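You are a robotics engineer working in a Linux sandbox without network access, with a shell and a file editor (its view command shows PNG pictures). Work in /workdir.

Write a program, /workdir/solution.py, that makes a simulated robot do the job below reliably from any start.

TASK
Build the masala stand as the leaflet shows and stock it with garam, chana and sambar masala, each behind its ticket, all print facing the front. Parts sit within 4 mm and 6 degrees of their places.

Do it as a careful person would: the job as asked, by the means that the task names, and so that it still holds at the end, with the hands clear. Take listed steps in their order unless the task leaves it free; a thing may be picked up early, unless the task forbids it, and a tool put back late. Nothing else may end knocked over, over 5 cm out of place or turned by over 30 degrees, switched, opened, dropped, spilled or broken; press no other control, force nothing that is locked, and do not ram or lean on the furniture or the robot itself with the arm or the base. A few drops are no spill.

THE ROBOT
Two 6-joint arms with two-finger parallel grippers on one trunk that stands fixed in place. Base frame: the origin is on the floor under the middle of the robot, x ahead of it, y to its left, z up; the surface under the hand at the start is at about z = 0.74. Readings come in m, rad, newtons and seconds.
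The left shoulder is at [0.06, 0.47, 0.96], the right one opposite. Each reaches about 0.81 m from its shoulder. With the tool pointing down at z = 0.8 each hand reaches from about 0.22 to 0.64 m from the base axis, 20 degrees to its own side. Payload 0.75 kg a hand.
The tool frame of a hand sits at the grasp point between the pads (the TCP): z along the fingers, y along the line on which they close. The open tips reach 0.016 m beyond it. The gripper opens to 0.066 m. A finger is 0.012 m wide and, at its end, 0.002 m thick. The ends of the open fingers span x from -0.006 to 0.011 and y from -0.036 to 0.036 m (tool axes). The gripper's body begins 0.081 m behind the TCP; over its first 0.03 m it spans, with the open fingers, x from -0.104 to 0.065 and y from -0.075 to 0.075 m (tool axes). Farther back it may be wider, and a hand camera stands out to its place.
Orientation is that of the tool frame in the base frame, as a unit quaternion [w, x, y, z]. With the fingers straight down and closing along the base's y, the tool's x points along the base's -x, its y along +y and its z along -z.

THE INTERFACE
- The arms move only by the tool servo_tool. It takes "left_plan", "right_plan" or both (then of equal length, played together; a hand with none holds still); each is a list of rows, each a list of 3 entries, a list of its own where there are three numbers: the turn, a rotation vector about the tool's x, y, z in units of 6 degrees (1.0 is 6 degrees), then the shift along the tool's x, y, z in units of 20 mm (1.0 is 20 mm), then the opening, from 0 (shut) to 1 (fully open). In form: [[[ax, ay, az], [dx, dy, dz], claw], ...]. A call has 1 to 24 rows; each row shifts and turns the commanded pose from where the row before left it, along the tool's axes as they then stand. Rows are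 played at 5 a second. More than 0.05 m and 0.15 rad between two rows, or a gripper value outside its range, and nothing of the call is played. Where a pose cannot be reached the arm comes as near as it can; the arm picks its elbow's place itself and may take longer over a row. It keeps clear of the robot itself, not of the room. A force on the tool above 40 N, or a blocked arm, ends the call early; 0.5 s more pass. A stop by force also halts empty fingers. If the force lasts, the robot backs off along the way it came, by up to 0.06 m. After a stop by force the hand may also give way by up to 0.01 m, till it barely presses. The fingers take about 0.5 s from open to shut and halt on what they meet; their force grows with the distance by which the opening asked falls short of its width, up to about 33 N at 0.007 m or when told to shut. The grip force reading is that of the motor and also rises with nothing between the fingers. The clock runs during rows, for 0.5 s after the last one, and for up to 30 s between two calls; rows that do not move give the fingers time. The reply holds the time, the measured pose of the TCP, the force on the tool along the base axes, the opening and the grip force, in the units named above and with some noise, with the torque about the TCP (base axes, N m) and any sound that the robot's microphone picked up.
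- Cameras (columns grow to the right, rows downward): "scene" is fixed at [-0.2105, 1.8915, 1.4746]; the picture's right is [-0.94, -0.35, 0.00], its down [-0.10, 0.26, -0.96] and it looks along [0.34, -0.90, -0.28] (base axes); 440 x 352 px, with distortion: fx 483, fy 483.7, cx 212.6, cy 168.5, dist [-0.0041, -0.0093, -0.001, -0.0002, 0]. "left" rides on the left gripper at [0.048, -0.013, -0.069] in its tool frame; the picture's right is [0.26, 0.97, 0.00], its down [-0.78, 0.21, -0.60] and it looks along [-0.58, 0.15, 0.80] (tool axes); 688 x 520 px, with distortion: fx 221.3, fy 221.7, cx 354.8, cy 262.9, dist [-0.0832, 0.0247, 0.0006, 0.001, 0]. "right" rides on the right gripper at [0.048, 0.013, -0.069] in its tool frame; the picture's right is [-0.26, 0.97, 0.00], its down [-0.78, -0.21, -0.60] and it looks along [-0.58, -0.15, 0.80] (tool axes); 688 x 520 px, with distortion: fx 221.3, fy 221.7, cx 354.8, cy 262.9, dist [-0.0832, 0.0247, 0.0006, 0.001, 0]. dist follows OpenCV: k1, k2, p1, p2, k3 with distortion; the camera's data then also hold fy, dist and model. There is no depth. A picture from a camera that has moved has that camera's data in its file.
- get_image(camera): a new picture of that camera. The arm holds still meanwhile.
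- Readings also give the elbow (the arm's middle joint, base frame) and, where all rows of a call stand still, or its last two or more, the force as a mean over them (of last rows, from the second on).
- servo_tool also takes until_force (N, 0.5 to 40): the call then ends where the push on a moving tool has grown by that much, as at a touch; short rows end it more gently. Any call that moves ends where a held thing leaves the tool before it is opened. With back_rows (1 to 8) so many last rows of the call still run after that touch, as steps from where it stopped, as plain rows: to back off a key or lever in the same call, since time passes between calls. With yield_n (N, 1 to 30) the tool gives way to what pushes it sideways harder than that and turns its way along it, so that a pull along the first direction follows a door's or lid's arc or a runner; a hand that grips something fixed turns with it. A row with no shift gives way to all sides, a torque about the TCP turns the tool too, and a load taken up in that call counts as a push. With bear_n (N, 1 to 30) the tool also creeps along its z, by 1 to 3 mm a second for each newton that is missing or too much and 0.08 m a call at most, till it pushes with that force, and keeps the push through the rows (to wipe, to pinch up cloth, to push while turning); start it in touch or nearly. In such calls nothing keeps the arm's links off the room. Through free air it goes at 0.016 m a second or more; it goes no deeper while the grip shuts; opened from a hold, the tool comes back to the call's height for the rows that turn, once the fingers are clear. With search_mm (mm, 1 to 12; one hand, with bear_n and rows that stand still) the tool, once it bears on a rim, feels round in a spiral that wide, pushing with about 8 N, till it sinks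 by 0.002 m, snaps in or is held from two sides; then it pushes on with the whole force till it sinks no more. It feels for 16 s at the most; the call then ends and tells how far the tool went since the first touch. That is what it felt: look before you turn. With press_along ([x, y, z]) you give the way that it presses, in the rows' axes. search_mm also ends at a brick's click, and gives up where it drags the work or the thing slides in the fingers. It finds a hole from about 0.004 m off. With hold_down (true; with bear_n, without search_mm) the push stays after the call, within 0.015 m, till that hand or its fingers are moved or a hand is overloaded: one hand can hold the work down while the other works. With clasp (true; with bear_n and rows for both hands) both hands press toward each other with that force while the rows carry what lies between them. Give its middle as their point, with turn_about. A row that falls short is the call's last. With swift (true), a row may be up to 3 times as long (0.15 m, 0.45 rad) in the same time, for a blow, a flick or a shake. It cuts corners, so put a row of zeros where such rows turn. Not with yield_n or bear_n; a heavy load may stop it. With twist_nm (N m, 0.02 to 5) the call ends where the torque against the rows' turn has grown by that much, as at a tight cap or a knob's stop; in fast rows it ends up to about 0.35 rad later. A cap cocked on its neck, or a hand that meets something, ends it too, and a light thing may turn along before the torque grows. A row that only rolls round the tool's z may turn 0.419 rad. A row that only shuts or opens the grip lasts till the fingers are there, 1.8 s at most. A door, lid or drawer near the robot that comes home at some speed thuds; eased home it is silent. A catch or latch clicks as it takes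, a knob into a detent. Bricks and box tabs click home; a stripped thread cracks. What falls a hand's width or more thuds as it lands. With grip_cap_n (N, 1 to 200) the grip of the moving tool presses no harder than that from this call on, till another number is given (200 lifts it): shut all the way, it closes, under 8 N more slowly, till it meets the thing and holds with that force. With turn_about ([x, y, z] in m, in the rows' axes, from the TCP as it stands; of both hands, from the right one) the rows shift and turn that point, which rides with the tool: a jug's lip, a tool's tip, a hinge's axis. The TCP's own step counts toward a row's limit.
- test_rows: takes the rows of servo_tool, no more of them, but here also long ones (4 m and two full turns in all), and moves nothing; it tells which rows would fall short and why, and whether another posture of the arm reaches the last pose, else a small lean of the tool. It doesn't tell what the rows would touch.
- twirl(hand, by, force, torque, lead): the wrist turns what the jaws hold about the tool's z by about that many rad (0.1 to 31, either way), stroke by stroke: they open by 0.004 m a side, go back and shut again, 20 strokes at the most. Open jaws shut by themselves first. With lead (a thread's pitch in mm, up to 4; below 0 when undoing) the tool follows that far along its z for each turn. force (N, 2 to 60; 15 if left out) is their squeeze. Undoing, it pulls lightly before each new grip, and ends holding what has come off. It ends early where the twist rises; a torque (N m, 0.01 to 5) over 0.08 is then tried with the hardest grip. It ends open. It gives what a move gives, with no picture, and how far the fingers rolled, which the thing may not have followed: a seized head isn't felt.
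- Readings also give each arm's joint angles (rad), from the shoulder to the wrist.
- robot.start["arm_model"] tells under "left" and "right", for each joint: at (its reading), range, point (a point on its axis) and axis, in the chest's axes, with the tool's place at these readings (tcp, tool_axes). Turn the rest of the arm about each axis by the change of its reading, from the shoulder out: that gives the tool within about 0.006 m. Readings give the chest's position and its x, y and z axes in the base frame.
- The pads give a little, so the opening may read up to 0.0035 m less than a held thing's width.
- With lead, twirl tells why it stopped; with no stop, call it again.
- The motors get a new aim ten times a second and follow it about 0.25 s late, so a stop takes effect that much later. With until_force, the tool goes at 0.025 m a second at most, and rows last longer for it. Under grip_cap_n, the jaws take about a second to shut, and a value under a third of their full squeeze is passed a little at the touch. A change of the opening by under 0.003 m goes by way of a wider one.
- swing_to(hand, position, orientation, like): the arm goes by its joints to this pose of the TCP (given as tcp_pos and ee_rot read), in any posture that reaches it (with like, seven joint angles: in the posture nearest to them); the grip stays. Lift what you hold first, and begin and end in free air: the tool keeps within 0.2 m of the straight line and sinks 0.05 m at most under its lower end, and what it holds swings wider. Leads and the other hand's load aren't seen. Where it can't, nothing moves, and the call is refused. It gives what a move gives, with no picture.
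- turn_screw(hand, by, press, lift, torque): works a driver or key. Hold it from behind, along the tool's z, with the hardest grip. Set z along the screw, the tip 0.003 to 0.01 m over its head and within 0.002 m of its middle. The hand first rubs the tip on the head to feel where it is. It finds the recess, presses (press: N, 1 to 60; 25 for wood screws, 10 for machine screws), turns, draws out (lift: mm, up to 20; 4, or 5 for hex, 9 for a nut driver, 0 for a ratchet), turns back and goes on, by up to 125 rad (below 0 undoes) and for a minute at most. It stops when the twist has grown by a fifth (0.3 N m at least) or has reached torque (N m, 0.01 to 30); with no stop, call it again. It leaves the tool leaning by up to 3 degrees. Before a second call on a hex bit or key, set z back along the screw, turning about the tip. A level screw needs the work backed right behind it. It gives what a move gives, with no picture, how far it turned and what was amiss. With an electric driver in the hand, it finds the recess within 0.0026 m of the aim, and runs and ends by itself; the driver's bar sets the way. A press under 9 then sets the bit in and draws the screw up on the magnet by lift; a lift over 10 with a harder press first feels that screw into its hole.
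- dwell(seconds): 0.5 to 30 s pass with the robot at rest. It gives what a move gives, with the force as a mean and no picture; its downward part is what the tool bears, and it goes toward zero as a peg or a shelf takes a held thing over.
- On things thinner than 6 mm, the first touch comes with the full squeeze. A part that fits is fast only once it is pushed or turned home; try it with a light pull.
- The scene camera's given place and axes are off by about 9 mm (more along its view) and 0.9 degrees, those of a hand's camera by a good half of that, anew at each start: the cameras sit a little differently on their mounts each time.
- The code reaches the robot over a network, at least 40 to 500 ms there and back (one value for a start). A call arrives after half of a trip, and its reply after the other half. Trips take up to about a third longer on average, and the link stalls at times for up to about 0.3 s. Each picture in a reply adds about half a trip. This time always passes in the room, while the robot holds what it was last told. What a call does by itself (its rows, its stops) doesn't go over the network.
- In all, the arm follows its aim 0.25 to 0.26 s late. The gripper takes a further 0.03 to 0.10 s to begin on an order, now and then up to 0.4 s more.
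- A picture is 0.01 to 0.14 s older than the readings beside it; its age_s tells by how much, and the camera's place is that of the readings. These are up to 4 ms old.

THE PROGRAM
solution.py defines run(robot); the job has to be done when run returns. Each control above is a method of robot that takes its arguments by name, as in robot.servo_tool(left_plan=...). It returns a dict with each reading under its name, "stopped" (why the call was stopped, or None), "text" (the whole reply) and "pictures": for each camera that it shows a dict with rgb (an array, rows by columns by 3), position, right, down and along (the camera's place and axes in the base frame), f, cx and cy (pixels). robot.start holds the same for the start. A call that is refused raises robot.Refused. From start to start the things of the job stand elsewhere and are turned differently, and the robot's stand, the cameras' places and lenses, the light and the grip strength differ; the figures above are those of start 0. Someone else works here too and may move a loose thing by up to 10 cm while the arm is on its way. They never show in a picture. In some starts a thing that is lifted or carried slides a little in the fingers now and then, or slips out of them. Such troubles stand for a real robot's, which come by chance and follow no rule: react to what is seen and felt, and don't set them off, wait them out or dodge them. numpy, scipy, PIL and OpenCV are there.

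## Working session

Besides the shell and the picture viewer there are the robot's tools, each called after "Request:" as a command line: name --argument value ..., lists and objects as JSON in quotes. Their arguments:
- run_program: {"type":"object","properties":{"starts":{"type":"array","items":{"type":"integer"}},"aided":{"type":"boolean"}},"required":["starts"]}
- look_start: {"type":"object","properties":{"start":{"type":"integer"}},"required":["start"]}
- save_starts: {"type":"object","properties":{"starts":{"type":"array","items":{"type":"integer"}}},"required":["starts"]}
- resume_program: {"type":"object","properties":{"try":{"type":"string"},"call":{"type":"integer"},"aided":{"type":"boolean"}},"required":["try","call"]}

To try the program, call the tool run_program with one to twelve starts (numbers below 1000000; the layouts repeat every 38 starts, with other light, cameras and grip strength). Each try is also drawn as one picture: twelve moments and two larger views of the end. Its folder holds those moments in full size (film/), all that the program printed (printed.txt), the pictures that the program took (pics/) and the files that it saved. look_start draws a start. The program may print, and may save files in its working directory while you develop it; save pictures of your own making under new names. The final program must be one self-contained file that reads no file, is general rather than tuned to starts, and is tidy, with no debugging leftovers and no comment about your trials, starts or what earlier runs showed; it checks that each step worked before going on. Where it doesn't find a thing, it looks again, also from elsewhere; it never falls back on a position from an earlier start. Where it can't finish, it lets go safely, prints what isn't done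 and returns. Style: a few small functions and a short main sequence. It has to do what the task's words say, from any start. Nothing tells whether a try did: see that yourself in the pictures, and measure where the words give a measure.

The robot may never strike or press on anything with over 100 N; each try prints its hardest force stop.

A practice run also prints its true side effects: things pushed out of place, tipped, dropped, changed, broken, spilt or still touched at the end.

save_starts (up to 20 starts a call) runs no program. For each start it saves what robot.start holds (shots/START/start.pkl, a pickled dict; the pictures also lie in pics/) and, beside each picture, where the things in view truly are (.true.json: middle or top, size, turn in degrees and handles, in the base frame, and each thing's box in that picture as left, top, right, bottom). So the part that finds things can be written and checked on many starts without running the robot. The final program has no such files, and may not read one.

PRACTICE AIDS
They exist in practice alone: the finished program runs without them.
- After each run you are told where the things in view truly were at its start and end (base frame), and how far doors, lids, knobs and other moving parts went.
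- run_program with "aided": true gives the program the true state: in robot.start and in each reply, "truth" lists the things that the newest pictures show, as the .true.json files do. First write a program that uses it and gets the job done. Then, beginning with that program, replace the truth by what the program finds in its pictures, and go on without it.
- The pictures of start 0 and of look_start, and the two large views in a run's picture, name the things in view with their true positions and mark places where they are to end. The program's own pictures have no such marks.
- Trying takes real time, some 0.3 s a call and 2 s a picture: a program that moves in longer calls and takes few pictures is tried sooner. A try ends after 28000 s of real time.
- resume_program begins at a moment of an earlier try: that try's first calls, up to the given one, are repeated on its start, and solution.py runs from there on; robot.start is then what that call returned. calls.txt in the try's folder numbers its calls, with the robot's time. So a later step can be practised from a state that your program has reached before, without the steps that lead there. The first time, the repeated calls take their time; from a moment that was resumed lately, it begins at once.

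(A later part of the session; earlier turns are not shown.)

```bash
cd /workdir && cat src/a_*.py src/b_*.py src/c_*.py
```

```text
import functools
import itertools

import cv2
import numpy as np
from scipy import ndimage
from scipy.spatial import ConvexHull
from scipy.spatial.transform import Rotation

MM = 0.001
DEG = np.pi / 180
TABLE = 0.74


class Trouble(Exception):
    """A step could not be done."""


# ---------------------------------------------------------------- poses

def shift(x=0.0, y=0.0, z=0.0):
    pose = np.eye(4)
    pose[:3, 3] = x, y, z
    return pose


def turn(axis, angle):
    pose = np.eye(4)
    i, j = (axis + 1) % 3, (axis + 2) % 3
    pose[i, i] = pose[j, j] = np.cos(angle)
    pose[j, i] = np.sin(angle)
    pose[i, j] = -pose[j, i]
    return pose


def planar(x, y, yaw, z=TABLE):
    return shift(x, y, z) @ turn(2, yaw)


def yaw_of(pose):
    return np.arctan2(pose[1, 0], pose[0, 0])


def from_vector(v):
    """The pose given by a shift and a rotation vector."""
    pose = shift(*v[:3])
    pose[:3, :3] = cv2.Rodrigues(np.array(v[3:], float))[0]
    return pose


def to_vector(pose):
    return np.r_[pose[:3, 3], Rotation.from_matrix(pose[:3, :3]).as_rotvec()]


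inv = np.linalg.inv


def apply(pose, points):
    return np.asarray(points) @ pose[:3, :3].T + pose[:3, 3]


def twist_map(pose):
    """Turns a small motion in the axes of a pose into one in the room's axes."""
    rot = pose[:3, :3]
    return np.block([[rot, np.cross(pose[:3, 3], rot, axis=0)], [np.zeros((3, 3)), rot]])


def between(start, end, step=0.02, angle=0.1):
    """Poses along the straight way from start to end, without the start."""
    move = to_vector(inv(start) @ end)
    count = int(max(np.linalg.norm(move[:3]) / step, np.linalg.norm(move[3:]) / angle)) + 1
    return [start @ from_vector(move * (i + 1) / count) for i in range(count)]


def aim(x, y, z, heading=0, tilt=0, spin=0):
    """A tool pose: fingers down, then tilted toward the heading (degrees)."""
    return planar(x, y, heading * DEG, z) @ turn(1, (180 - tilt) * DEG) @ turn(2, spin * DEG)


# ---------------------------------------------------------------- shapes

class Shape:
    """A solid made of convex pieces."""

    def __init__(self, *pieces):
        self.pieces = pieces
        self.corners = np.concatenate(pieces)
        self.low, self.high = self.corners.min(0), self.corners.max(0)
        self.planes = [np.unique(ConvexHull(piece).equations.round(6) + 0.0, axis=0) for piece in pieces]
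        most = max(map(len, self.planes))
        self.faces = np.array([np.resize(planes, (most, 4)) for planes in self.planes], np.float32)

    def edges(self):
        """Points along the outer edges, and the way that the edge runs at each."""
        points, ways = [], []
        for k, (piece, planes) in enumerate(zip(self.pieces, self.planes)):
            on = np.abs(piece @ planes[:, :3].T + planes[:, 3]) < 0.01 * MM
            for i, j in zip(*np.nonzero(np.triu(on.astype(int) @ on.T >= 2, 1))):
                way = piece[j] - piece[i]
                count = int(np.linalg.norm(way) / EDGE_STEP) + 1
                along = piece[i] + np.outer((np.arange(count) + 0.5) / count, way)
                along = along[(np.delete(self.gaps(along), k, axis=1) > 0.1 * MM).all(1)]
                points += list(along)
                ways += [way / np.linalg.norm(way)] * len(along)
        return np.array(points), np.array(ways)

    def gaps(self, points):
        """How far each point lies outside each piece."""
        return (self.faces[..., :3] @ points.T + self.faces[..., 3:]).max(1).T

    def hides(self, eye, points):
        """Which of the points the solid hides from the eye."""
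        if not len(points) or (np.maximum(eye, points.max(0)) < self.low).any() or (np.minimum(eye, points.min(0)) > self.high).any():
            return np.zeros(len(points), bool)
        rays = (points - eye).astype(np.float32)
        outside = (self.faces @ np.append(eye, 1).astype(np.float32))[..., None] + 1e-5
        rate = self.faces[..., :3] @ rays.T + 1e-12
        meet = -outside / rate
        enter = np.where(rate < 0, meet, 0).max(1).clip(0)
        leave = np.where(rate > 0, meet, 1).min(1)
        return (enter < np.minimum(leave, 1 - 0.4 * MM / np.linalg.norm(rays, axis=1))).any(0)


def block(xs, ys, zs):
    """The corners of a block, from its extents in mm."""
    return np.array(list(itertools.product(xs, ys, zs)), float) * MM


def brick(width, depth, height, x=0, y=0, z=0):
    return block((x - width / 2, x + width / 2), (y - depth / 2, y + depth / 2), (z, z + height))


def base_pieces():
    """The stepped base: x to the right as seen from its front, y to its back."""
    rims = [(-90, -31, 30), (-31, 27, 55), (27, 97.6, 80)]
    trays = [(-90, -76, 30), (-76, -31, 22), (-31, -18, 55), (-18, 27, 47), (27, 40, 80), (40, 84, 72), (84, 97.6, 80)]
    slots = [(-90, -85, 30), (-85, 87, 10), (87, 97.6, 80)]
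    cuts = [-160] + [x + side for x in SLOTS for side in (-3.4, 3.4)] + [160]
    profiles = [rims] + [slots, trays] * 3 + [slots, rims]
    pieces = [block(xs, (y0, y1), (0, top)) for xs, steps in zip(zip(cuts, cuts[1:]), profiles) for y0, y1, top in steps]
    pieces += [block(xs, (97.6, 112.4), (0, 80)) for xs in ((-160, -122.4), (-107.6, 107.6), (122.4, 160))]
    return pieces + [block((-160, 160), (112.4, 122), (0, 80)), block((-160, 160), (-122, -90), (0, 16))]


def rail_pieces():
    cuts = [-156] + [x + side for x in LANES.values() for side in (-30.8, 30.8)] + [156]
    bars = [block((-156, 156), ys, (0, 20)) for ys in ((-12, -2.5), (2.5, 12))]
    return bars + [block(xs, (-2.5, 2.5), (0, top)) for xs, top in zip(zip(cuts, cuts[1:]), itertools.cycle((20, 6)))]


EDGE_STEP = 2.5 * MM
SLOTS = (-138, -46, 46, 138)
LANES = {"garam": -92, "chana": 0, "sambar": 92}
BASE = Shape(*base_pieces())
DIVIDER = Shape(np.array([(x, y, z) for x in (-3, 3)
                          for y, z in ((-85, 0), (85, 0), (85, 112), (59, 112), (-75, 60), (-85, 50))]) * MM)
RAIL = Shape(*rail_pieces())
TICKET = Shape(brick(60, 4, 42))
BOX = Shape(brick(80, 38, 110))
POST = Shape(np.r_[brick(14, 14, 180, z=2.5), brick(9, 9, 185)])
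SIGN = Shape(brick(306, 24, 70))
DIVIDER_RACK, TICKET_RACK, POST_RACK = Shape(brick(140, 190, 22)), Shape(brick(85, 110, 20)), Shape(brick(55, 100, 40))


class Thing:
    """Something in the room, perhaps riding on a carrier. Its origin is the middle of its underside."""

    def __init__(self, name, shape, pose, carrier=None):
        self.name, self.shape, self.carrier, self.local = name, shape, carrier, pose

    @property
    def pose(self):
        return self.carrier.pose @ self.local if self.carrier else self.local

    def put(self, pose, carrier):
        self.carrier, self.local = carrier, inv(carrier.pose) @ pose if carrier else pose

    def rides(self, other):
        return self is other or isinstance(self.carrier, Thing) and self.carrier.rides(other)


# ---------------------------------------------------------------- arms

JOINT_LOW = np.array([-3.0, -1.75, 0.26, -3.0, 0.12, -3.0])
JOINT_HIGH = np.array([3.0, 1.2, 3.0, 3.0, 2.13, 3.0])
UPPER_ARM, ELBOW_BEND = np.hypot(0.06, 0.3), np.arctan2(0.06, 0.3)
FOREARM, HAND = 0.3, 0.2
# What the readings miss: joint zeros, shoulder place, flex of shoulder, elbow and wrist, camera mount.
ERROR_SPREAD = np.r_[[0.05] * 6, 0.004, 0.004, 0.002, 0.0005, 0.001, 0.003, [0.001] * 3, [0.002] * 3]


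def weight_torques(q):
    """Roughly what the arm's own weight puts on each joint."""
    rise = q[1] + q[2]
    wrist = 0.7 * (np.cos(rise) * np.cos(q[3]) * np.sin(q[4]) + np.sin(rise) * np.cos(q[4]))
    elbow = 3.7 * np.sin(rise) + wrist
    pitch = 0.7 * (np.cos(rise) * np.sin(q[4]) + np.sin(rise) * np.cos(q[3]) * np.cos(q[4]))
    return np.array([0, elbow + 6.2 * np.sin(q[1] + ELBOW_BEND), elbow, 0, pitch, 0])


class Arm:
    """The geometry of one arm, as its motors read it and as it truly is."""

    def __init__(self, name, side):
        self.name, self.side = name, side
        self.shoulder = np.array([0.06, 0.47 * side, 0.96])
        self.given_mount = turn(2, -15 * side * DEG) @ shift(0.0493, 0, -0.0693) @ turn(1, -36.6 * DEG) @ turn(2, 90 * DEG)
        self.mount = self.given_mount
        self.errors = np.zeros(len(ERROR_SPREAD))
        self.white = np.ones(3, np.float32)

    def links(self, q):
        """Poses of the elbow, the wrist and the tool."""
        elbow = shift(*self.shoulder) @ turn(2, q[0]) @ turn(1, q[1]) @ shift(0.06, 0, 0.3)
        wrist = elbow @ turn(1, q[2]) @ shift(z=FOREARM)
        return elbow, wrist, wrist @ turn(2, q[3]) @ turn(1, q[4]) @ turn(2, q[5]) @ shift(z=HAND)

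    def forward(self, q):
        return self.links(q)[2]

    def backward(self, pose):
        """The joint angles for a tool pose; out of reach, those of the stretched arm."""
        x, y, z = pose[:3, 3] - HAND * pose[:3, 2] - self.shoulder
        cosine = (x * x + y * y + z * z - UPPER_ARM ** 2 - FOREARM ** 2) / (2 * UPPER_ARM * FOREARM)
        bend = np.arccos(np.clip(cosine, -1, 1))
        lift = np.arctan2(np.hypot(x, y), z) - np.arctan2(FOREARM * np.sin(bend), UPPER_ARM + FOREARM * np.cos(bend))
        waist = np.arctan2(y, x)
        m = (turn(2, waist) @ turn(1, lift + bend)).T @ pose
        return np.array([waist, lift - ELBOW_BEND, bend + ELBOW_BEND, np.arctan2(m[1, 2], m[0, 2]),
                         np.arccos(np.clip(m[2, 2], -1, 1)), np.arctan2(m[2, 1], -m[2, 0])])

    def joint_errors(self, q, errors):
        return errors[:6] + np.array([0, errors[9], errors[10], 0, errors[11], 0]) * weight_torques(q)

    def true_pose(self, q, errors=None):
        errors = self.errors if errors is None else errors
        return shift(*errors[6:9]) @ self.forward(q + self.joint_errors(q, errors))

    def camera_pose(self, q, errors=None):
        errors = self.errors if errors is None else errors
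        return self.true_pose(q, errors) @ self.mount @ from_vector(errors[12:])

    def solve(self, pose):
        """The joint readings at which the tool truly has this pose."""
        q = self.backward(shift(*-self.errors[6:9]) @ pose)
        return q - self.joint_errors(q - self.joint_errors(q, self.errors), self.errors)
```

```bash
cd /workdir && cat src/d_*.py src/e_*.py src/f_*.py
```

```text
# ---------------------------------------------------------------- pictures

# One finger, in mm from the middle of its pad: straight edges of its outline, and points around it.
FINGER_EDGES = np.array([[(-4.2, 0.8, 9.2), (-24.9, 6.5, -49.0)], [(8.8, 4.0, 10.5), (18.0, 24.3, -35.8)],
                         [(0.4, 0.1, 14.9), (5.6, 0.2, 15.2)], [(-19.2, 7.9, -66.7), (-19.2, 7.9, -76.9)]]) * MM
FINGER_PARTS = np.array([
    [(-2, -1, 17), (7, -1, 17), (10, 5, 12), (-26, 5, -49), (-21, 7, -79), (20, 26, -34), (31, 6, -52), (18, 7, -79)],
    [(31, 6, -52), (31, 21, -51), (25, 32, -44), (17, 33, -34), (21, 6, -29), (18, 31, -79), (18, 7, -79), (-21, 7, -79)]]) * MM


# Ranges of hue, saturation and brightness.
COLOURS = {"maroon": [(-15, 12), (0.2, 0.57), (0.2, 0.9)], "wood": [(22, 39), (0.25, 0.72), (0.2, 1.1)],
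           "cream": [(45, 150), (0.04, 0.3), (0.85, 2)], "garam": [(-10, 15), (0.55, 1), (0.3, 2)],
           "chana": [(35, 60), (0.5, 1), (0.4, 2)], "sambar": [(105, 155), (0.3, 1), (0.15, 2)],
           "other": [(170, 300), (0.35, 1), (0.3, 2)], "table": [(-60, 300), (0, 0.22), (0.12, 0.68)],
           "paper": [(-60, 300), (0, 0.2), (0.8, 2)]}


def both_fingers(points, width):
    points = points + (0, width / 2, 0)
    return np.stack([points, points * (1, -1, 1)])


class View:
    """A picture from a hand's camera, and where it was taken."""

    def __init__(self, arm, picture, width):
        self.arm, self.rgb, self.width = arm, picture["rgb"], width
        self.lens = [picture[key] for key in ("f", "fy", "cx", "cy", "dist")]
        given = shift(*picture["position"])
        given[:3, :3] = np.c_[picture["right"], picture["down"], picture["along"]]
        self.q = arm.backward(from_vector(to_vector(given)) @ inv(arm.given_mount))
        self.slack = np.zeros(6)
        self.free = np.zeros(self.rgb.shape[:2], np.uint8)
        self.free[4:-80, 4:-4] = 1
        for finger in apply(inv(arm.mount), both_fingers(FINGER_PARTS, width)).reshape(4, -1, 3):
            outline = cv2.convexHull(self.pixels(finger).clip(-4000, 4000).astype(np.int32))
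            cv2.fillConvexPoly(self.free, outline, 0)
        self.place()

    def place(self):
        self.camera = self.arm.camera_pose(self.q) @ from_vector(self.slack)

    def pixels(self, points):
        """Where points, given in the camera's axes, show in the picture."""
        fx, fy, cx, cy, (k1, k2, p1, p2, k3) = self.lens
        depth = np.maximum(points[..., 2], 0.002)
        x, y = points[..., 0] / depth, points[..., 1] / depth
        r = np.minimum(x * x + y * y, 6)
        bulge = 1 + r * (k1 + r * (k2 + r * k3))
        return np.stack([fx * (x * bulge + 2 * p1 * x * y + p2 * (r + 2 * x * x)) + cx,
                         fy * (y * bulge + 2 * p2 * x * y + p1 * (r + 2 * y * y)) + cy], -1)

    def project(self, points):
        return self.pixels(apply(inv(self.camera), points))

    def shows(self, pixels):
        return sample(self.free, pixels, cv2.INTER_NEAREST) > 0

    def visible(self, points, things):
        """Which of the points are neither behind a finger nor behind one of the things."""
        seen = self.shows(self.project(points))
        eye = self.camera[:3, 3]
        for thing in things:
            back = inv(thing.pose)
            seen[seen] = ~thing.shape.hides(apply(back, eye), apply(back, points[seen]))
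        return seen

    def find_edges(self, pixels, normals, radius):
        """How far along each normal the likeliest edge lies, and whether there is one."""
        steps = np.arange(-radius - 1, radius + 1.1, 0.5)
        line = pixels[:, None] + steps[:, None] * normals[:, None]
        aside = (normals[:, ::-1] * (1, -1))[:, None]
        profile = (sample(self.smooth, line + aside) + sample(self.smooth, line - aside)) / 2
        slope = np.linalg.norm(profile[:, 2:] - profile[:, :-2], axis=2)
        before, here, after = slope[:, :-2], slope[:, 1:-1], slope[:, 2:]
        peaks = (here >= before) & (here > after) & (here > 3)
        merit = peaks * np.sqrt(np.minimum(here, 25)) * np.exp(-(steps[2:-2] / radius) ** 2)
        best = np.arange(len(merit)), merit.argmax(1)
        fine = 0.25 * (before - after)[best] / np.minimum((before - 2 * here + after)[best], -1e-6)
        return steps[2:-2][best[1]] + fine.clip(-0.25, 0.25), peaks.any(1)

    def match(self, points, ways, radius):
        """For edge points: how a small motion moves each across its edge, how far it should, and if it was found."""
        pixels = self.project(points)
        rates = np.stack([self.project(points + 1e-5 * e) - pixels for e in np.eye(3)], -1) / 1e-5
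        along = (rates @ ways[..., None])[..., 0]
        normals = along[:, ::-1] * (-1, 1) / (np.linalg.norm(along, axis=1, keepdims=True) + 1e-9)
        pull = (normals[:, None] @ rates)[:, 0]
        return (np.c_[pull, np.cross(points, pull)], *self.find_edges(pixels, normals, radius))

    def smooth(self):
        return cv2.GaussianBlur(16 * np.sqrt(self.rgb + np.float32(8)), (0, 0), 0.6)

    def hsv(self):
        """Hue from -60 to 300, saturation and brightness, all against the colour of the wall."""
        hsv = cv2.cvtColor(cv2.GaussianBlur(self.rgb, (0, 0), 0.7) / self.arm.white, cv2.COLOR_RGB2HSV)
        hsv[..., 0] = (hsv[..., 0] + 60) % 360 - 60
        return hsv

    def coloured(self, colour):
        return cv2.inRange(self.hsv, *np.float32(COLOURS[colour]).T) > 0

    def edge_distance(self):
        """For each of eight directions, how far each pixel is from an edge that runs that way, in quarter pixels."""
        dx, dy = (cv2.Sobel(self.smooth, cv2.CV_32F, *order) for order in ((1, 0), (0, 1)))
        edges = cv2.Canny(dx.astype(np.int16), dy.astype(np.int16), 14, 28, L2gradient=True) > 0
        way = np.arctan2(-2 * (dx * dy).sum(2), (dy * dy - dx * dx).sum(2)) / (2 * np.pi) * 8
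        maps = [cv2.distanceTransform(np.uint8(~edges | (np.abs((way - k + 4) % 8 - 4) > 0.9)), cv2.DIST_L2, 3) for k in range(8)]
        return np.uint8(np.minimum(maps, 15) * 4 + 0.5)

    def edge_points(self, thing, scene, spacing=5):
        """The visible edge points of a thing, thinned out to about this spacing in pixels."""
        points, ways = apply(thing.pose, thing.shape.edges[0]), thing.shape.edges[1] @ thing.pose[:3, :3].T
        rays = points - self.camera[:3, 3]
        seen_length = np.linalg.norm(np.cross(rays, ways), axis=1) / (rays ** 2).sum(1) * EDGE_STEP * self.lens[0]
        keep = np.flatnonzero(np.diff(np.cumsum(seen_length) // spacing, prepend=-1))
        keep = keep[self.visible(points[keep], {thing, *scene})]
        return points[keep], ways[keep]


def sample(image, pixels, how=cv2.INTER_LINEAR):
    grid = pixels.astype(np.float32).reshape(-1, pixels.shape[-2], 2)
    if pixels.ndim == 2 and len(pixels) > 30000:
        return np.concatenate([sample(image, part, how) for part in np.array_split(pixels, 2)])
    return cv2.remap(image, grid, None, how).reshape(pixels.shape[:-1] + image.shape[2:])


def fit_mount(arm, views):
    """Finds where the camera truly sits on the hand, from the fingers' outline against the wall."""
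    share = [np.linspace(0, 1, n)[:, None] for n in (30, 30, 4, 8)]
    line = np.concatenate([a + s * (b - a) for (a, b), s in zip(FINGER_EDGES, share)])
    ways = both_fingers(np.concatenate([(b - a) + 0 * s for (a, b), s in zip(FINGER_EDGES, share)]), 0).reshape(-1, 3)
    outlines = [both_fingers(line, view.width).reshape(-1, 3) for view in views]
    grid = np.array(list(itertools.product(np.arange(-21, 22, 1.5) * MM, repeat=3)))
    cost = 0
    for view, outline in zip(views, outlines):
        grey = cv2.GaussianBlur(view.rgb.max(2), (0, 0), 1)
        dark = grey < 0.45 * np.percentile(grey, 85)
        distance = np.maximum(ndimage.distance_transform_edt(dark), ndimage.distance_transform_edt(~dark))
        pixels = view.pixels(apply(inv(arm.given_mount), outline[::3] - grid[:, None]))
        cost += sample(np.float32(12 - distance.clip(0, 12)), pixels).mean(1)
    mount = shift(*grid[cost.argmax()]) @ arm.given_mount
    prior = np.diag(np.r_[[0.01] * 3, [0.006] * 3] ** -2)
    for radius in (8, 6, 4, 3, 2, 2, 2):
        matrix, target = prior.copy(), prior @ to_vector(inv(mount) @ arm.given_mount)
        for view, outline in zip(views, outlines):
            view.camera = mount
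            rows, offsets, found = view.match(outline, ways, radius)
            rows = -rows @ twist_map(mount)
            weights = found / (1 + (3 * offsets / radius) ** 2)
            matrix += rows.T * weights @ rows
            target += rows.T * weights @ offsets
        mount = mount @ from_vector(np.linalg.solve(matrix, target))
    return mount, np.mean(found & (np.abs(offsets) < 1))


# ---------------------------------------------------------------- fitting shapes to pictures

def spread(along, height, tip, yaw):
    """How far something may be off, in mm and degrees, along and about its own axes."""
    return np.array([along * MM, along * MM, height * MM, tip * DEG, tip * DEG, yaw * DEG]) + 1e-7


FIXED, STEADY, ON_TABLE = spread(0, 0, 0, 0), spread(0.4, 0.4, 0.07, 0.07), spread(10, 0, 0, 10)


def camera_rates(view):
    """How the view's camera moves with each of its arm's errors."""
    arm = view.arm
    back = inv(arm.camera_pose(view.q))
    steps = np.eye(len(arm.errors)) * 1e-6
    return np.array([to_vector(arm.camera_pose(view.q, arm.errors + step) @ back) for step in steps]).T / 1e-6


def adjust(views, spreads, scene=(), radii=(4, 3, 2, 1.5), slack=STEADY, arms=()):
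    """Moves things, cameras and the errors of the named arms until the edges agree with the pictures.

    spreads names the things to fit. Returns for each the share of its visible edge points that lie on an edge."""
    things, scene = list(spreads), {*spreads, *scene}
    widths = [*spreads.values()] + [slack] * len(views) + [ERROR_SPREAD] * len(arms)
    scale = np.concatenate(widths)
    column = dict(zip([*things, *views, *arms], np.split(np.arange(len(scale)), np.cumsum([len(w) for w in widths]))))
    state = np.concatenate([np.zeros(6 * len(things))] + [view.slack for view in views] + [arm.errors for arm in arms])

    def motion(item):
        """How a thing or a view's camera moves with the unknowns."""
        rates = np.zeros((6, len(scale)))
        if item in column:
            rates[:, column[item]] = twist_map(item.camera if item in views else item.pose)
        if item in views and item.arm in arms:
            rates[:, column[item.arm]] = camera_rates(item)
        return rates + motion(item.carrier) if isinstance(item, Thing) else rates

    for radius in radii:
        terms, hits = [], {thing: [] for thing in things}
        for view in views:
            own = motion(view)
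            for thing in things:
                points, ways = view.edge_points(thing, scene)
                if len(points):
                    rows, offsets, found = view.match(points, ways, radius)
                    hits[thing] += list(found & (np.abs(offsets) < 0.8))
                    terms.append((motion(thing) - own * (thing.carrier is not view.arm), rows[found], offsets[found]))
        step = np.zeros(len(scale))
        for softness in (radius, radius / 2, radius / 4):
            matrix, target = np.diag(scale ** -2), -state * scale ** -2
            for rates, rows, offsets in terms:
                weighted = rows.T / (1 + ((offsets - rows @ (rates @ step)) / softness) ** 2)
                matrix += rates.T @ (weighted @ rows) @ rates
                target += rates.T @ (weighted @ offsets)
            step = scale * np.linalg.solve(matrix * np.outer(scale, scale), scale * target)
        state = state + step
        for thing in things:
            thing.local = thing.local @ from_vector(step[column[thing]])
        for arm in arms:
            arm.errors = state[column[arm]]
        for view in views:
            view.slack = state[column[view]]
            view.place()
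    return {thing: sum(hit) / (len(hit) + 5) for thing, hit in hits.items()}


def scan(thing, views, scene, span, step, turns, tolerance):
    """Slides and turns a thing, with what rides on it, over the table; returns its best pose at each turn, best first."""
    line = np.arange(-span, span + step / 2, step)
    moves = np.array([(x, y, 0) for x in line for y in line])
    group = {thing} | {other for other in scene if other.rides(thing)}
    start, results = thing.pose, []
    for angle in turns:
        thing.put(start @ turn(2, angle), thing.carrier)
        total, count = np.zeros(len(moves)), 10
        for view, member in itertools.product(views, group):
            points, ways = view.edge_points(member, {*scene, *group}, spacing=10)
            if len(points):
                along = view.project(points + 1e-4 * ways) - view.project(points)
                way = np.round(np.arctan2(along[:, 1], along[:, 0]) / np.pi * 8).astype(int) % 8
                u, v = np.moveaxis(view.project(points + moves[:, None]).round().astype(int), -1, 0)
                u, v = u.clip(0, view.free.shape[1] - 1), v.clip(0, view.free.shape[0] - 1)
                near = 1 - np.minimum(view.edge_distance[way, v, u] / np.float32(4 * tolerance), 1)
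                total += np.where(view.free[v, u], near, 0.25).sum(1)
                count += len(points)
        results.append((total.max() / count, shift(*moves[total.argmax()]) @ thing.pose))
    thing.put(start, thing.carrier)
    return [pose for _, pose in sorted(results, key=lambda result: -result[0])]


def lock_on(base, view, turns):
    """Finds the base near its pose in a view whose camera may be far off; returns how well, and where it shows."""
    best = 0, base.pose
    for pose in scan(base, [view], [], 0.048, 0.004, turns, 7)[:6]:
        trial = Thing(base.name, base.shape, pose)
        share = adjust([view], {trial: spread(20, 15, 3, 6)}, [], (8, 7, 6, 5, 4, 3, 2, 2), FIXED)[trial]
        if share > best[0] and len(view.edge_points(trial, [])[0]) > 150:
            best = share, trial.pose
    return best


# ---------------------------------------------------------------- finding things

CELL = 0.003
GRID_X, GRID_Y = np.arange(0.12, 1.0, CELL), np.arange(-0.95, 0.95, CELL)
# For each kind: its shape, its colour, and the height at which a cut through it shows that colour from all sides.
KINDS = {"base": (BASE, "maroon", 0.03), "sign": (SIGN, "maroon", 0.07), "rail": (RAIL, "cream", 0.02),
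         "divider rack": (DIVIDER_RACK, "wood", 0.022), "ticket rack": (TICKET_RACK, "wood", 0.02),
         "post rack": (POST_RACK, "wood", 0.04), **{colour: (BOX, colour, 0.11) for colour in (*LANES, "other")}}
RACKED = {"divider rack": ("divider", DIVIDER, [shift(x * MM, 0, 0.006) for x in (-54, -18, 18, 54)]),
          "ticket rack": ("ticket", TICKET, [shift(0, y * MM, 0.006) for y in (-40, 0, 40)]),
          "post rack": ("post", POST, [shift(0, y * MM, 0.006) for y in (-25, 25)])}


def votes(views, colour, height, scene=()):
    """A map of the level at this height: the share of the views in which each cell has the colour."""
    cells = np.stack(np.meshgrid(GRID_X, GRID_Y, [TABLE + height], indexing="ij"), -1)[:, :, 0]
    yes, seen = np.zeros((2, *cells.shape[:2]), np.float32)
    for view in views:
        rays = cells - view.camera[:3, 3]
        steep = (-rays[..., 2] / np.linalg.norm(rays, axis=2) - 0.35).clip(0)
        pixels = view.project(cells)
        weight = steep * view.shows(pixels)
        yes += weight * sample(np.float32(view.coloured(colour)), pixels)
        seen += weight
    for thing in scene:
        if thing.pose[2, 3] + thing.shape.high[2] > TABLE + height - 0.03:
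            outline = (apply(thing.pose, thing.shape.corners)[:, 1::-1] - (GRID_Y[0], GRID_X[0])) / CELL
            cv2.fillConvexPoly(yes, cv2.convexHull(outline.round().astype(np.int32)), 0)
    return yes / (seen + 0.03)


def candidates(views, kind, scene, count):
    """Poses at which a patch of the kind's colour and size lies, likeliest first."""
    shape, colour, height = KINDS[kind]
    chart = votes(views, colour, height, scene)
    if shape in (BOX, RAIL):
        chart = cv2.morphologyEx(chart, cv2.MORPH_CLOSE, np.ones((4, 4)))
    half = shape.high[:2]
    line = np.arange(-(size := int((np.hypot(*half) + 0.012) / CELL)), size + 1) * CELL
    angles, scores = np.arange(0, 180, 3 if half[0] > 0.1 else 6) * DEG, []
    for angle in angles:
        local = np.stack(np.meshgrid(line, line, indexing="ij"), -1) @ turn(2, angle)[:2, :2]
        outside = (np.abs(local) - half).max(2)
        inner, ring = outside < 0, (outside > 0.003) & (outside < 0.012)
        scores.append(cv2.filter2D(chart, -1, np.float32(inner / inner.sum() - 0.6 * ring / ring.sum())))
    score, way = np.max(scores, 0), np.argmax(scores, 0)
    for _ in range(count):
        i, j = np.unravel_index(score.argmax(), score.shape)
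        if score[i, j] < 0.2:
            return
        yield planar(GRID_X[i], GRID_Y[j], angles[way[i, j]])
        score[np.hypot(GRID_X[:, None] - GRID_X[i], GRID_Y - GRID_Y[j]) < 0.035] = 0


def pin_down(thing, views, scene, span=0.009, turns=(-6, -3, 0, 3, 6)):
    """Settles a thing, with what rides on it, from a rough pose; returns how well it fits the pictures."""
    group = {thing} | {other for other in scene if other.rides(thing)}
    views = sorted(views, key=lambda view: -len(view.edge_points(thing, [])[0]))[:5]
    thing.put(scan(thing, views, scene, span, 0.0015, np.array(turns) * DEG, 4)[0], thing.carrier)
    shares = adjust(views, {member: FIXED for member in group} | {thing: ON_TABLE}, scene, (3, 2, 2, 1.5))
    return np.mean(list(shares.values()))


def discover(views, kind, scene, wanted):
    """Adds to the scene up to so many things of a kind that the views show."""
    for pose in candidates(views, kind, scene, wanted + 2):
        group = [Thing(kind, KINDS[kind][0], pose)]
        if kind in RACKED:
            name, shape, seats = RACKED[kind]
            group += [Thing(name, shape, seat, group[0]) for seat in seats]
        turns = {"divider rack": [a + b for a in (0, 180) for b in (-6, -3, 0, 3, 6)]}.get(kind, (-6, -3, 0, 3, 6))
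        share = pin_down(group[0], views, scene + group, 0.018 if kind in RACKED else 0.009, turns)
        if share > 0.5 and wanted:
            scene += group
            wanted -= 1


def face_colours(thing, views, scene, xs, zs, y):
    """Hue, saturation and brightness at points of a face, from every view that sees them well."""
    points = apply(thing.pose, np.array([(x, y, z) for x in xs for z in zs]) * MM)
    colours = [np.zeros((0, 3))]
    for view in views:
        ray = view.camera[:3, 3] - points.mean(0)
        seen = view.visible(points, scene)
        if seen.any() and ray @ thing.pose[:3, 1] * np.sign(y) > 0.7 * ray @ ray:
            colours.append(sample(view.hsv, view.project(points[seen]), cv2.INTER_NEAREST))
    return np.concatenate(colours)
```

```bash
cd /workdir && cat src/g_*.py src/h_*.py solution.py devrun.py fake.py
```

```text
# ---------------------------------------------------------------- moving a hand

FULL_WIDTH = 0.066
SAG = np.array([0, 3.35, 1.6, 0, 4, 0]) * 0.001
FRICTION = np.array([3, 20, 7.5, 3.5, 5, 5.5]) * 0.001
FOREARM_SHAPE = Shape(brick(80, 80, 330, z=-300))
FINGER = np.array([(-2, 0, 16), (8, 0, 16), (-2, 2.5, 16), (8, 2.5, 16), (-27, 6, -50), (29, 6, -50), (-27, 22, -50), (29, 22, -50),
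                   (-20, 32, -42), (23, 32, -42), (-20, 7, -81), (20, 7, -81), (-20, 32, -81), (20, 32, -81)]) * MM


@functools.cache
def hand_shape(width_mm):
    body = [block((-27, 27), (-75, 75), (-115, -81)), block((-38, 38), (-42, 42), (-200, -115)),
            block((-105, -27), (-26, 26), (-150, -81)), block((27, 66), (-36, 36), (-125, -68))]
    return Shape(*both_fingers(FINGER, width_mm * MM), *body)


def bounds(shape, pose):
    middle, half = apply(pose, (shape.high + shape.low) / 2), np.abs(pose[:3, :3]) @ (shape.high - shape.low) / 2
    return middle - half, middle + half


def gap_from(points, shape, reach):
    points = points[((points > shape.low - reach) & (points < shape.high + reach)).all(1)]
    return shape.gaps(points).min(initial=reach)


class Obstacles:
    """Things as they stand now, ready for distance checks."""

    def __init__(self, things):
        self.solids = [(thing.shape, inv(thing.pose)) for thing in things]
        self.low, self.high = np.swapaxes([bounds(thing.shape, thing.pose) for thing in things], 0, 1)

    def gap(self, solids, reach=0.03):
        """The least distance to the given shapes at their poses, up to reach; below zero where they overlap."""
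        least = reach
        for shape, pose in solids:
            low, high = bounds(shape, pose)
            for k in np.flatnonzero(((low - least < self.high) & (high + least > self.low)).all(1)):
                other, back = self.solids[k]
                least = min(least, gap_from(apply(back @ pose, shape.edges[0][::2]), other, least),
                            gap_from(apply(inv(back @ pose), other.edges[0][::2]), shape, least))
                if least < 0:
                    return least
        return least


class Hand(Arm):
    """An arm that can be moved, with what it holds."""

    def __init__(self, robot, name, side):
        super().__init__(name, side)
        self.robot, self.opening, self.held = robot, FULL_WIDTH, None
        self.lead = np.array([-FRICTION, FRICTION])
        self.read(robot.start)
        self.order = self.forward(self.q)

    @property
    def pose(self):
        return self.true_pose(self.q)

    def read(self, reply):
        pose = shift(*reply[self.name + "_tcp_pos"])
        pose[:3, :3] = Rotation.from_quat(np.roll(reply[self.name + "_ee_rot"], -1)).as_matrix()
        self.q, self.width = self.backward(pose), reply[self.name + "_grip_width"]
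        self.force = np.array(reply[self.name + "_wrist_force"])

    def look(self):
        view = View(self, self.robot.get_image(camera=self.name)["pictures"][self.name], self.width)
        self.q = view.q
        return view

    def within_limits(self, q):
        return (q > JOINT_LOW).all() and (q < JOINT_HIGH).all()

    def solids(self, q, width, load=None):
        """The shapes of the hand, its forearm and its load, with their poses at these joint readings."""
        _, wrist, tool = shift(*self.errors[6:9]) @ self.links(q + self.joint_errors(q, self.errors))
        return [(hand_shape(2 * round(width / MM / 2)), tool), (FOREARM_SHAPE, wrist)] + ([(load[0], tool @ load[1])] if load else [])

    def body(self):
        return [Thing("hand", shape, pose) for shape, pose in self.solids(self.q, self.width)]

    def send(self, orders, **options):
        """Plays joint orders as rows; returns why it stopped early, or None."""
        poses = [self.order]
        for q in orders:
            poses += between(poses[-1], self.forward(q), 0.045, 0.14)
        steps = [to_vector(inv(a) @ b) for a, b in zip(poses, poses[1:])]
        rows = [[(s[3:] / (6 * DEG)).tolist(), (s[:3] / 0.02).tolist(), self.opening / FULL_WIDTH] for s in steps]
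        for first in range(0, len(rows), 24):
            reply = self.robot.servo_tool(**{self.name + "_plan": rows[first:first + 24]}, **options)
            self.read(reply)
            if reply["stopped"]:
                self.order = self.forward(self.q)
                return reply["stopped"]
        self.order = poses[-1]

    def order_for(self, q, way):
        """The order that brings each joint to q against its weight and, moving that way, its friction."""
        return q - SAG * weight_torques(q) + self.lead.mean(0) + way * (self.lead[1] - self.lead[0]) / 2

    def follow(self, path, free=True, **options):
        """Moves through joint readings; in free air it learns how far the joints trail, and eases off at the end."""
        ways = np.diff([self.q, *path], axis=0)
        ways = np.sign(ways) * (np.abs(ways) > 1e-4 + 0.0005 * (len(path) == 1))
        orders = [self.order_for(q, way) for q, way in zip(path, ways)]
        stopped = self.send(orders + [orders[-1]] * 2 + [self.order_for(path[-1], 0)] * free, **options)
        if free and not stopped:
            self.lead += 0.6 * (path[-1] - self.q).clip(-0.01, 0.01) * [ways[-1] < 0, ways[-1] > 0]
        return stopped

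    def glide(self, goal, step=0.015, **options):
        """Moves the tool along a straight line."""
        return self.follow([self.solve(pose) for pose in between(self.pose, goal, step)], **options)

    def grip(self, opening, **options):
        self.opening = opening
        return self.send([self.backward(self.order)] * 3, **options)

    def steps_to(self, start, end, length):
        """Joint readings on the even way from start to end, about so far apart at the tool."""
        count = int(np.abs(end - start) @ (0.6, 0.6, 0.45, 0.25, 0.3, 0.25) / length / 1.5) + 1
        return list(start + np.outer(np.arange(1, count + 1) / count, end - start))

    def route(self, goal, obstacles):
        """A way through the joints from here to the goal that keeps clear of the obstacles."""
        load = self.held and (self.held.shape, self.held.local)
        gap = lambda q: obstacles.gap(self.solids(q, self.width, load))
        room = gap(self.q), gap(goal)

        def clear(path):
            for k in np.random.permutation(len(path)):
                least = min(0.025, room[0] - 0.002 + 0.002 * k, room[1] - 0.002 + 0.002 * (len(path) - 1 - k))
                if gap(path[k]) < least or not self.within_limits(path[k]):
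                    return False
            return True

        def raised(q, size):
            pose = self.true_pose(q)
            inward = (self.shoulder - pose[:3, 3]) * (1, 1, 0)
            return self.solve(shift(*size * (np.random.rand() * 1.5 * inward + np.random.randn(3) * 0.3 + (0, 0, 1))) @ pose)

        for attempt in range(300):
            size = min(0.02 * attempt, 0.3) * np.random.rand(3)
            stops = [self.q, raised(self.q, size[0]), raised((self.q + goal) / 2, size.mean() + size[2] / 2), raised(goal, size[1]), goal]
            stops = stops if attempt else [self.q, goal]
            if clear([q for a, b in zip(stops, stops[1:]) for q in self.steps_to(a, b, 0.015)]):
                return [q for a, b in zip(stops, stops[1:]) for q in self.steps_to(a, b, 0.04)]
        raise Trouble(f"the {self.name} hand finds no clear way")


# ---------------------------------------------------------------- the room and looking at it

WALL_VIEW = 0.55, 0.3, 1.2, 0, 65
REST = 0.30, 0.58, 1.15, 0, 0
SURVEY = [(0.30, 0.10, 1.06, 0, 0), (0.40, 0.16, 1.06, 75, 0), (0.47, 0.18, 1.06, -15, 10), (0.56, 0.36, 1.08, 0, 12),
          (0.54, 0.62, 1.08, -50, 5), (0.42, 0.44, 1.08, 0, -5), (0.30, 0.40, 1.08, 0, -5)]


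class Room:
    """Both hands and everything that has been found."""

    def __init__(self, robot):
        self.hands = [Hand(robot, "left", 1), Hand(robot, "right", -1)]
        self.things = []
        self.table = (0.2, 1.0), (-0.9, 0.9)
        self.fixtures = [Thing("table", Shape(brick(900, 1900, 40, x=600, z=-40)), shift(z=TABLE))]

    def named(self, *names):
        return [thing for thing in self.things if thing.name in names]

    def other(self, hand):
        return self.hands[hand is self.hands[0]]

    def obstacles(self, hand, without=(), alone=False):
        """All that a hand must keep clear of; alone, without the other arm."""
        things = [thing for thing in self.things if thing.carrier is not hand and thing not in without]
        return Obstacles(self.fixtures + things + ([] if alone else self.other(hand).body()))

    def travel(self, hand, q):
        """Takes a hand to these joint readings, after moving the other one out of its way."""
        other = self.other(hand)
        load = hand.held and (hand.held.shape, hand.held.local)
        near = Obstacles(other.body())
        if not other.held and min(near.gap(hand.solids(step, hand.width, load), 0.06) for step in hand.steps_to(hand.q, q, 0.05)) < 0.06:
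            self.rest(other)
        return hand.follow(hand.route(q, self.obstacles(hand)))

    def stance(self, hand, x, y, z, heading, tilt):
        return hand.solve(aim(x, y * hand.side, z, heading * hand.side, tilt))

    def rest(self, hand):
        hand.follow(hand.route(self.stance(hand, *REST), self.obstacles(hand)))


def viewpoint(hand, point, bearing, slope, distance, roll):
    """Joint readings at which the camera sees the point in the clear part of its picture, or None.

    It looks along the bearing (from the shoulder's), so far from straight down and rolled about its line of sight."""
    bearing += np.arctan2(*(point - hand.shoulder)[1::-1]) / DEG
    pose = aim(*point, bearing, slope, roll) @ shift(z=-distance) @ turn(1, 12 * DEG) @ shift(*-hand.mount[:3, 3])
    q = hand.solve(pose)
    return q if hand.within_limits(q) else None


def calibrate_cameras(room):
    """Sees the fingers against the wall, to learn where each camera sits and what white is to it."""
    for hand in room.hands[::-1]:
        for lift in (0, 0.06, -0.04):
            room.travel(hand, room.stance(hand, *np.add(WALL_VIEW, (0, 0, lift, 0, 200 * abs(lift)))))
            views = []
            for opening in (FULL_WIDTH, 0.02):
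                hand.grip(opening)
                views.append(hand.look())
            hand.mount, share = fit_mount(hand, views)
            if share > 0.7:
                break
        else:
            raise Trouble(f"the {hand.name} camera does not show the fingers")
        hand.white = np.float32(np.median(views[0].rgb[20:150].reshape(-1, 3), 0))
        hand.grip(0.002)


def base_views(room, hand, point):
    """Pictures of the base from differing postures of the arm."""
    views = []
    for bearing, steep, roll in ((0, 10, 0), (30, 20, 60), (-30, 20, -60), (0, 45, -30), (-15, 30, 80)):
        options = itertools.product(range(steep, 66, 5), np.arange(0.26, 0.62, 0.03))
        for slope, distance in sorted(options, key=lambda option: option[1] + option[0] * 0.004):
            q = viewpoint(hand, point, bearing * hand.side, slope, distance, roll * hand.side)
            if q is not None and hand.true_pose(q)[2, 3] > 1.0:
                room.travel(hand, q)
                views.append(hand.look())
                break
    return views


def calibrate_arms(room, views):
    """Finds the base, and from the way it shows in many pictures, the errors of both arms."""
    pose = next(candidates(views, "base", [], 1), None)
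    if pose is None:
        raise Trouble("the base is not to be seen")
    base = Thing("base", BASE, pose)
    close = [view for hand in room.hands for view in base_views(room, hand, pose[:3, 3] + (0, 0, 0.04))]
    turns = np.array([-9, -6, -3, 0, 3, 6, 9]) * DEG
    _, shown = max((lock_on(base, view, np.r_[turns, turns + np.pi]) for view in close[::3]), key=lambda found: found[0])
    base.local = planar(*shown[:2, 3], yaw_of(shown))
    locked = []
    for view in close:
        share, shown = lock_on(base, view, turns)
        if share > 0.72:
            view.slack = to_vector(inv(view.camera) @ base.pose @ inv(shown) @ view.camera)
            view.place()
            locked.append(view)
    if any(sum(view.arm is hand for view in locked) < 2 for hand in room.hands):
        raise Trouble("the base could not be measured")
    adjust(locked, {base: ON_TABLE}, radii=(3, 3, 2, 2, 1.5), arms=room.hands)
    for view in views + close:
        view.place()
    room.things.append(base)
    return close


def survey(room):
    """Looks over the whole table and lists what stands on it."""
    calibrate_cameras(room)
    views = []
    for hand in room.hands:
        for stance in SURVEY:
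            room.travel(hand, room.stance(hand, *stance))
            views.append(hand.look())
    views += calibrate_arms(room, views)
    for kind, count in {"other": 2, **dict.fromkeys(LANES, 3), "sign": 1, "rail": 1, **dict.fromkeys(RACKED, 1)}.items():
        discover(views, kind, room.things, count)
    adjust(views, {thing: FIXED if thing.carrier else ON_TABLE for thing in room.things}, radii=(3, 2, 1.5), arms=room.hands)
    return views


import sys,time; sys.path.insert(0,'/workdir')
from core import *
from devrun import *
def run(robot):
    robot=Rec(robot);room=Room(robot);t=time.time()
    try:
        views=survey(room);dump(room,'survey.pkl',views=views)
        print(len(views),len(room.things),against(room,robot.start['truth']),round(time.time()-t))
    except Exception: traceback.print_exc()
    robot.save()
"""dev wrapper: records every call, so that runs can be replayed offline"""
import pickle,time,numpy as np,traceback
np.set_printoptions(precision=1,suppress=True,linewidth=200)
class Rec:
    def __init__(s,robot): s._r=robot;s.start=robot.start;s.Refused=robot.Refused;s.log=[('start',{},robot.start)]
    def __getattr__(s,n):
        def call(**k):
            r=getattr(s._r,n)(**k);s.log.append((n,k,r));return r
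        return call
    def truth(s): return next(r['truth'] for n,k,r in s.log[::-1] if r.get('truth'))
    def save(s,name='calls.pkl'): pickle.dump(s.log,open(name,'wb'))
def dump(room,name,**more):
    rs=[h.robot for h in room.hands]
    for h in room.hands: h.robot=None
    for v in more.get('views',[]):
        for k in('edge_distance','hsv','smooth'): v.__dict__.pop(k,None)
    pickle.dump(dict(room=room,**more),open(name,'wb'))
    for h,r in zip(room.hands,rs): h.robot=r
def against(room,truth):
    """errors against truth after removing the planar gauge"""
    P=np.array([t['centre'][:2] for t in truth]);A=np.array([t.pose[:2,3] for t in room.things]);Q=A[np.linalg.norm(P[:,None]-A,axis=2).argmin(1)]
    p,q=P-P.mean(0),Q-Q.mean(0);a=np.arctan2((q[:,0]*p[:,1]-q[:,1]*p[:,0]).sum(),(p*q).sum());R=np.array([[np.cos(a),-np.sin(a)],[np.sin(a),np.cos(a)]])
    return 'gauge %s %.1f mrad, worst %.1f mm'%((P.mean(0)-Q.mean(0))*1e3,a*1e3,np.linalg.norm(q@R.T-p,axis=1).max()*1e3)
from dv import *
class Fake:
    class Refused(Exception): pass
    def __init__(s,start=0):
        s.start=pickle.load(open(f'/workdir/shots/{start}/start.pkl','rb'));s.T={};s.w={'left':.066,'right':.066};s.rows=0
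        for h in s.w:
            T=shift(*s.start[h+'_tcp_pos']);T[:3,:3]=Rotation.from_quat(np.roll(s.start[h+'_ee_rot'],-1)).as_matrix();s.T[h]=T
    def servo_tool(s,**k):
        for h in s.w:
            for a,d,g in k.get(h+'_plan',[]):
                assert np.linalg.norm(a)*6*DEG<=.15 and np.linalg.norm(d)*.02<=.05 and 0<=g<=1
                s.T[h]=s.T[h]@from_vector(np.r_[np.array(d)*.02,np.array(a)*6*DEG]);s.w[h]=g*.066;s.rows+=1
        r={'stopped':None}
        for h in s.w: r.update({h+'_tcp_pos':s.T[h][:3,3],h+'_ee_rot':np.roll(Rotation.from_matrix(s.T[h][:3,:3]).as_quat(),1),h+'_grip_width':s.w[h],h+'_wrist_force':[0,0,0]})
        return r
if __name__=='__main__':
    r=Fake();room=Room(r)
    for h in room.hands[::-1]: room.travel(h,room.stance(h,*WALL_VIEW))
    for h in room.hands:
        for st in SURVEY:
            q=room.stance(h,*st);t=time.time();n=r.rows;room.travel(h,q);print(h.name,h.within_limits(q),q.round(2).tolist(),r.rows-n,round(time.time()-t,2))
    Hand.look=lambda s:print(s.name,s.pose[:3,3].round(2).tolist(),s.q.round(2).tolist(),r.rows)
    for p in ((.55,0,.78),(.72,-.24,.78)):
      for h in room.hands: base_views(room,h,np.array(p))
```

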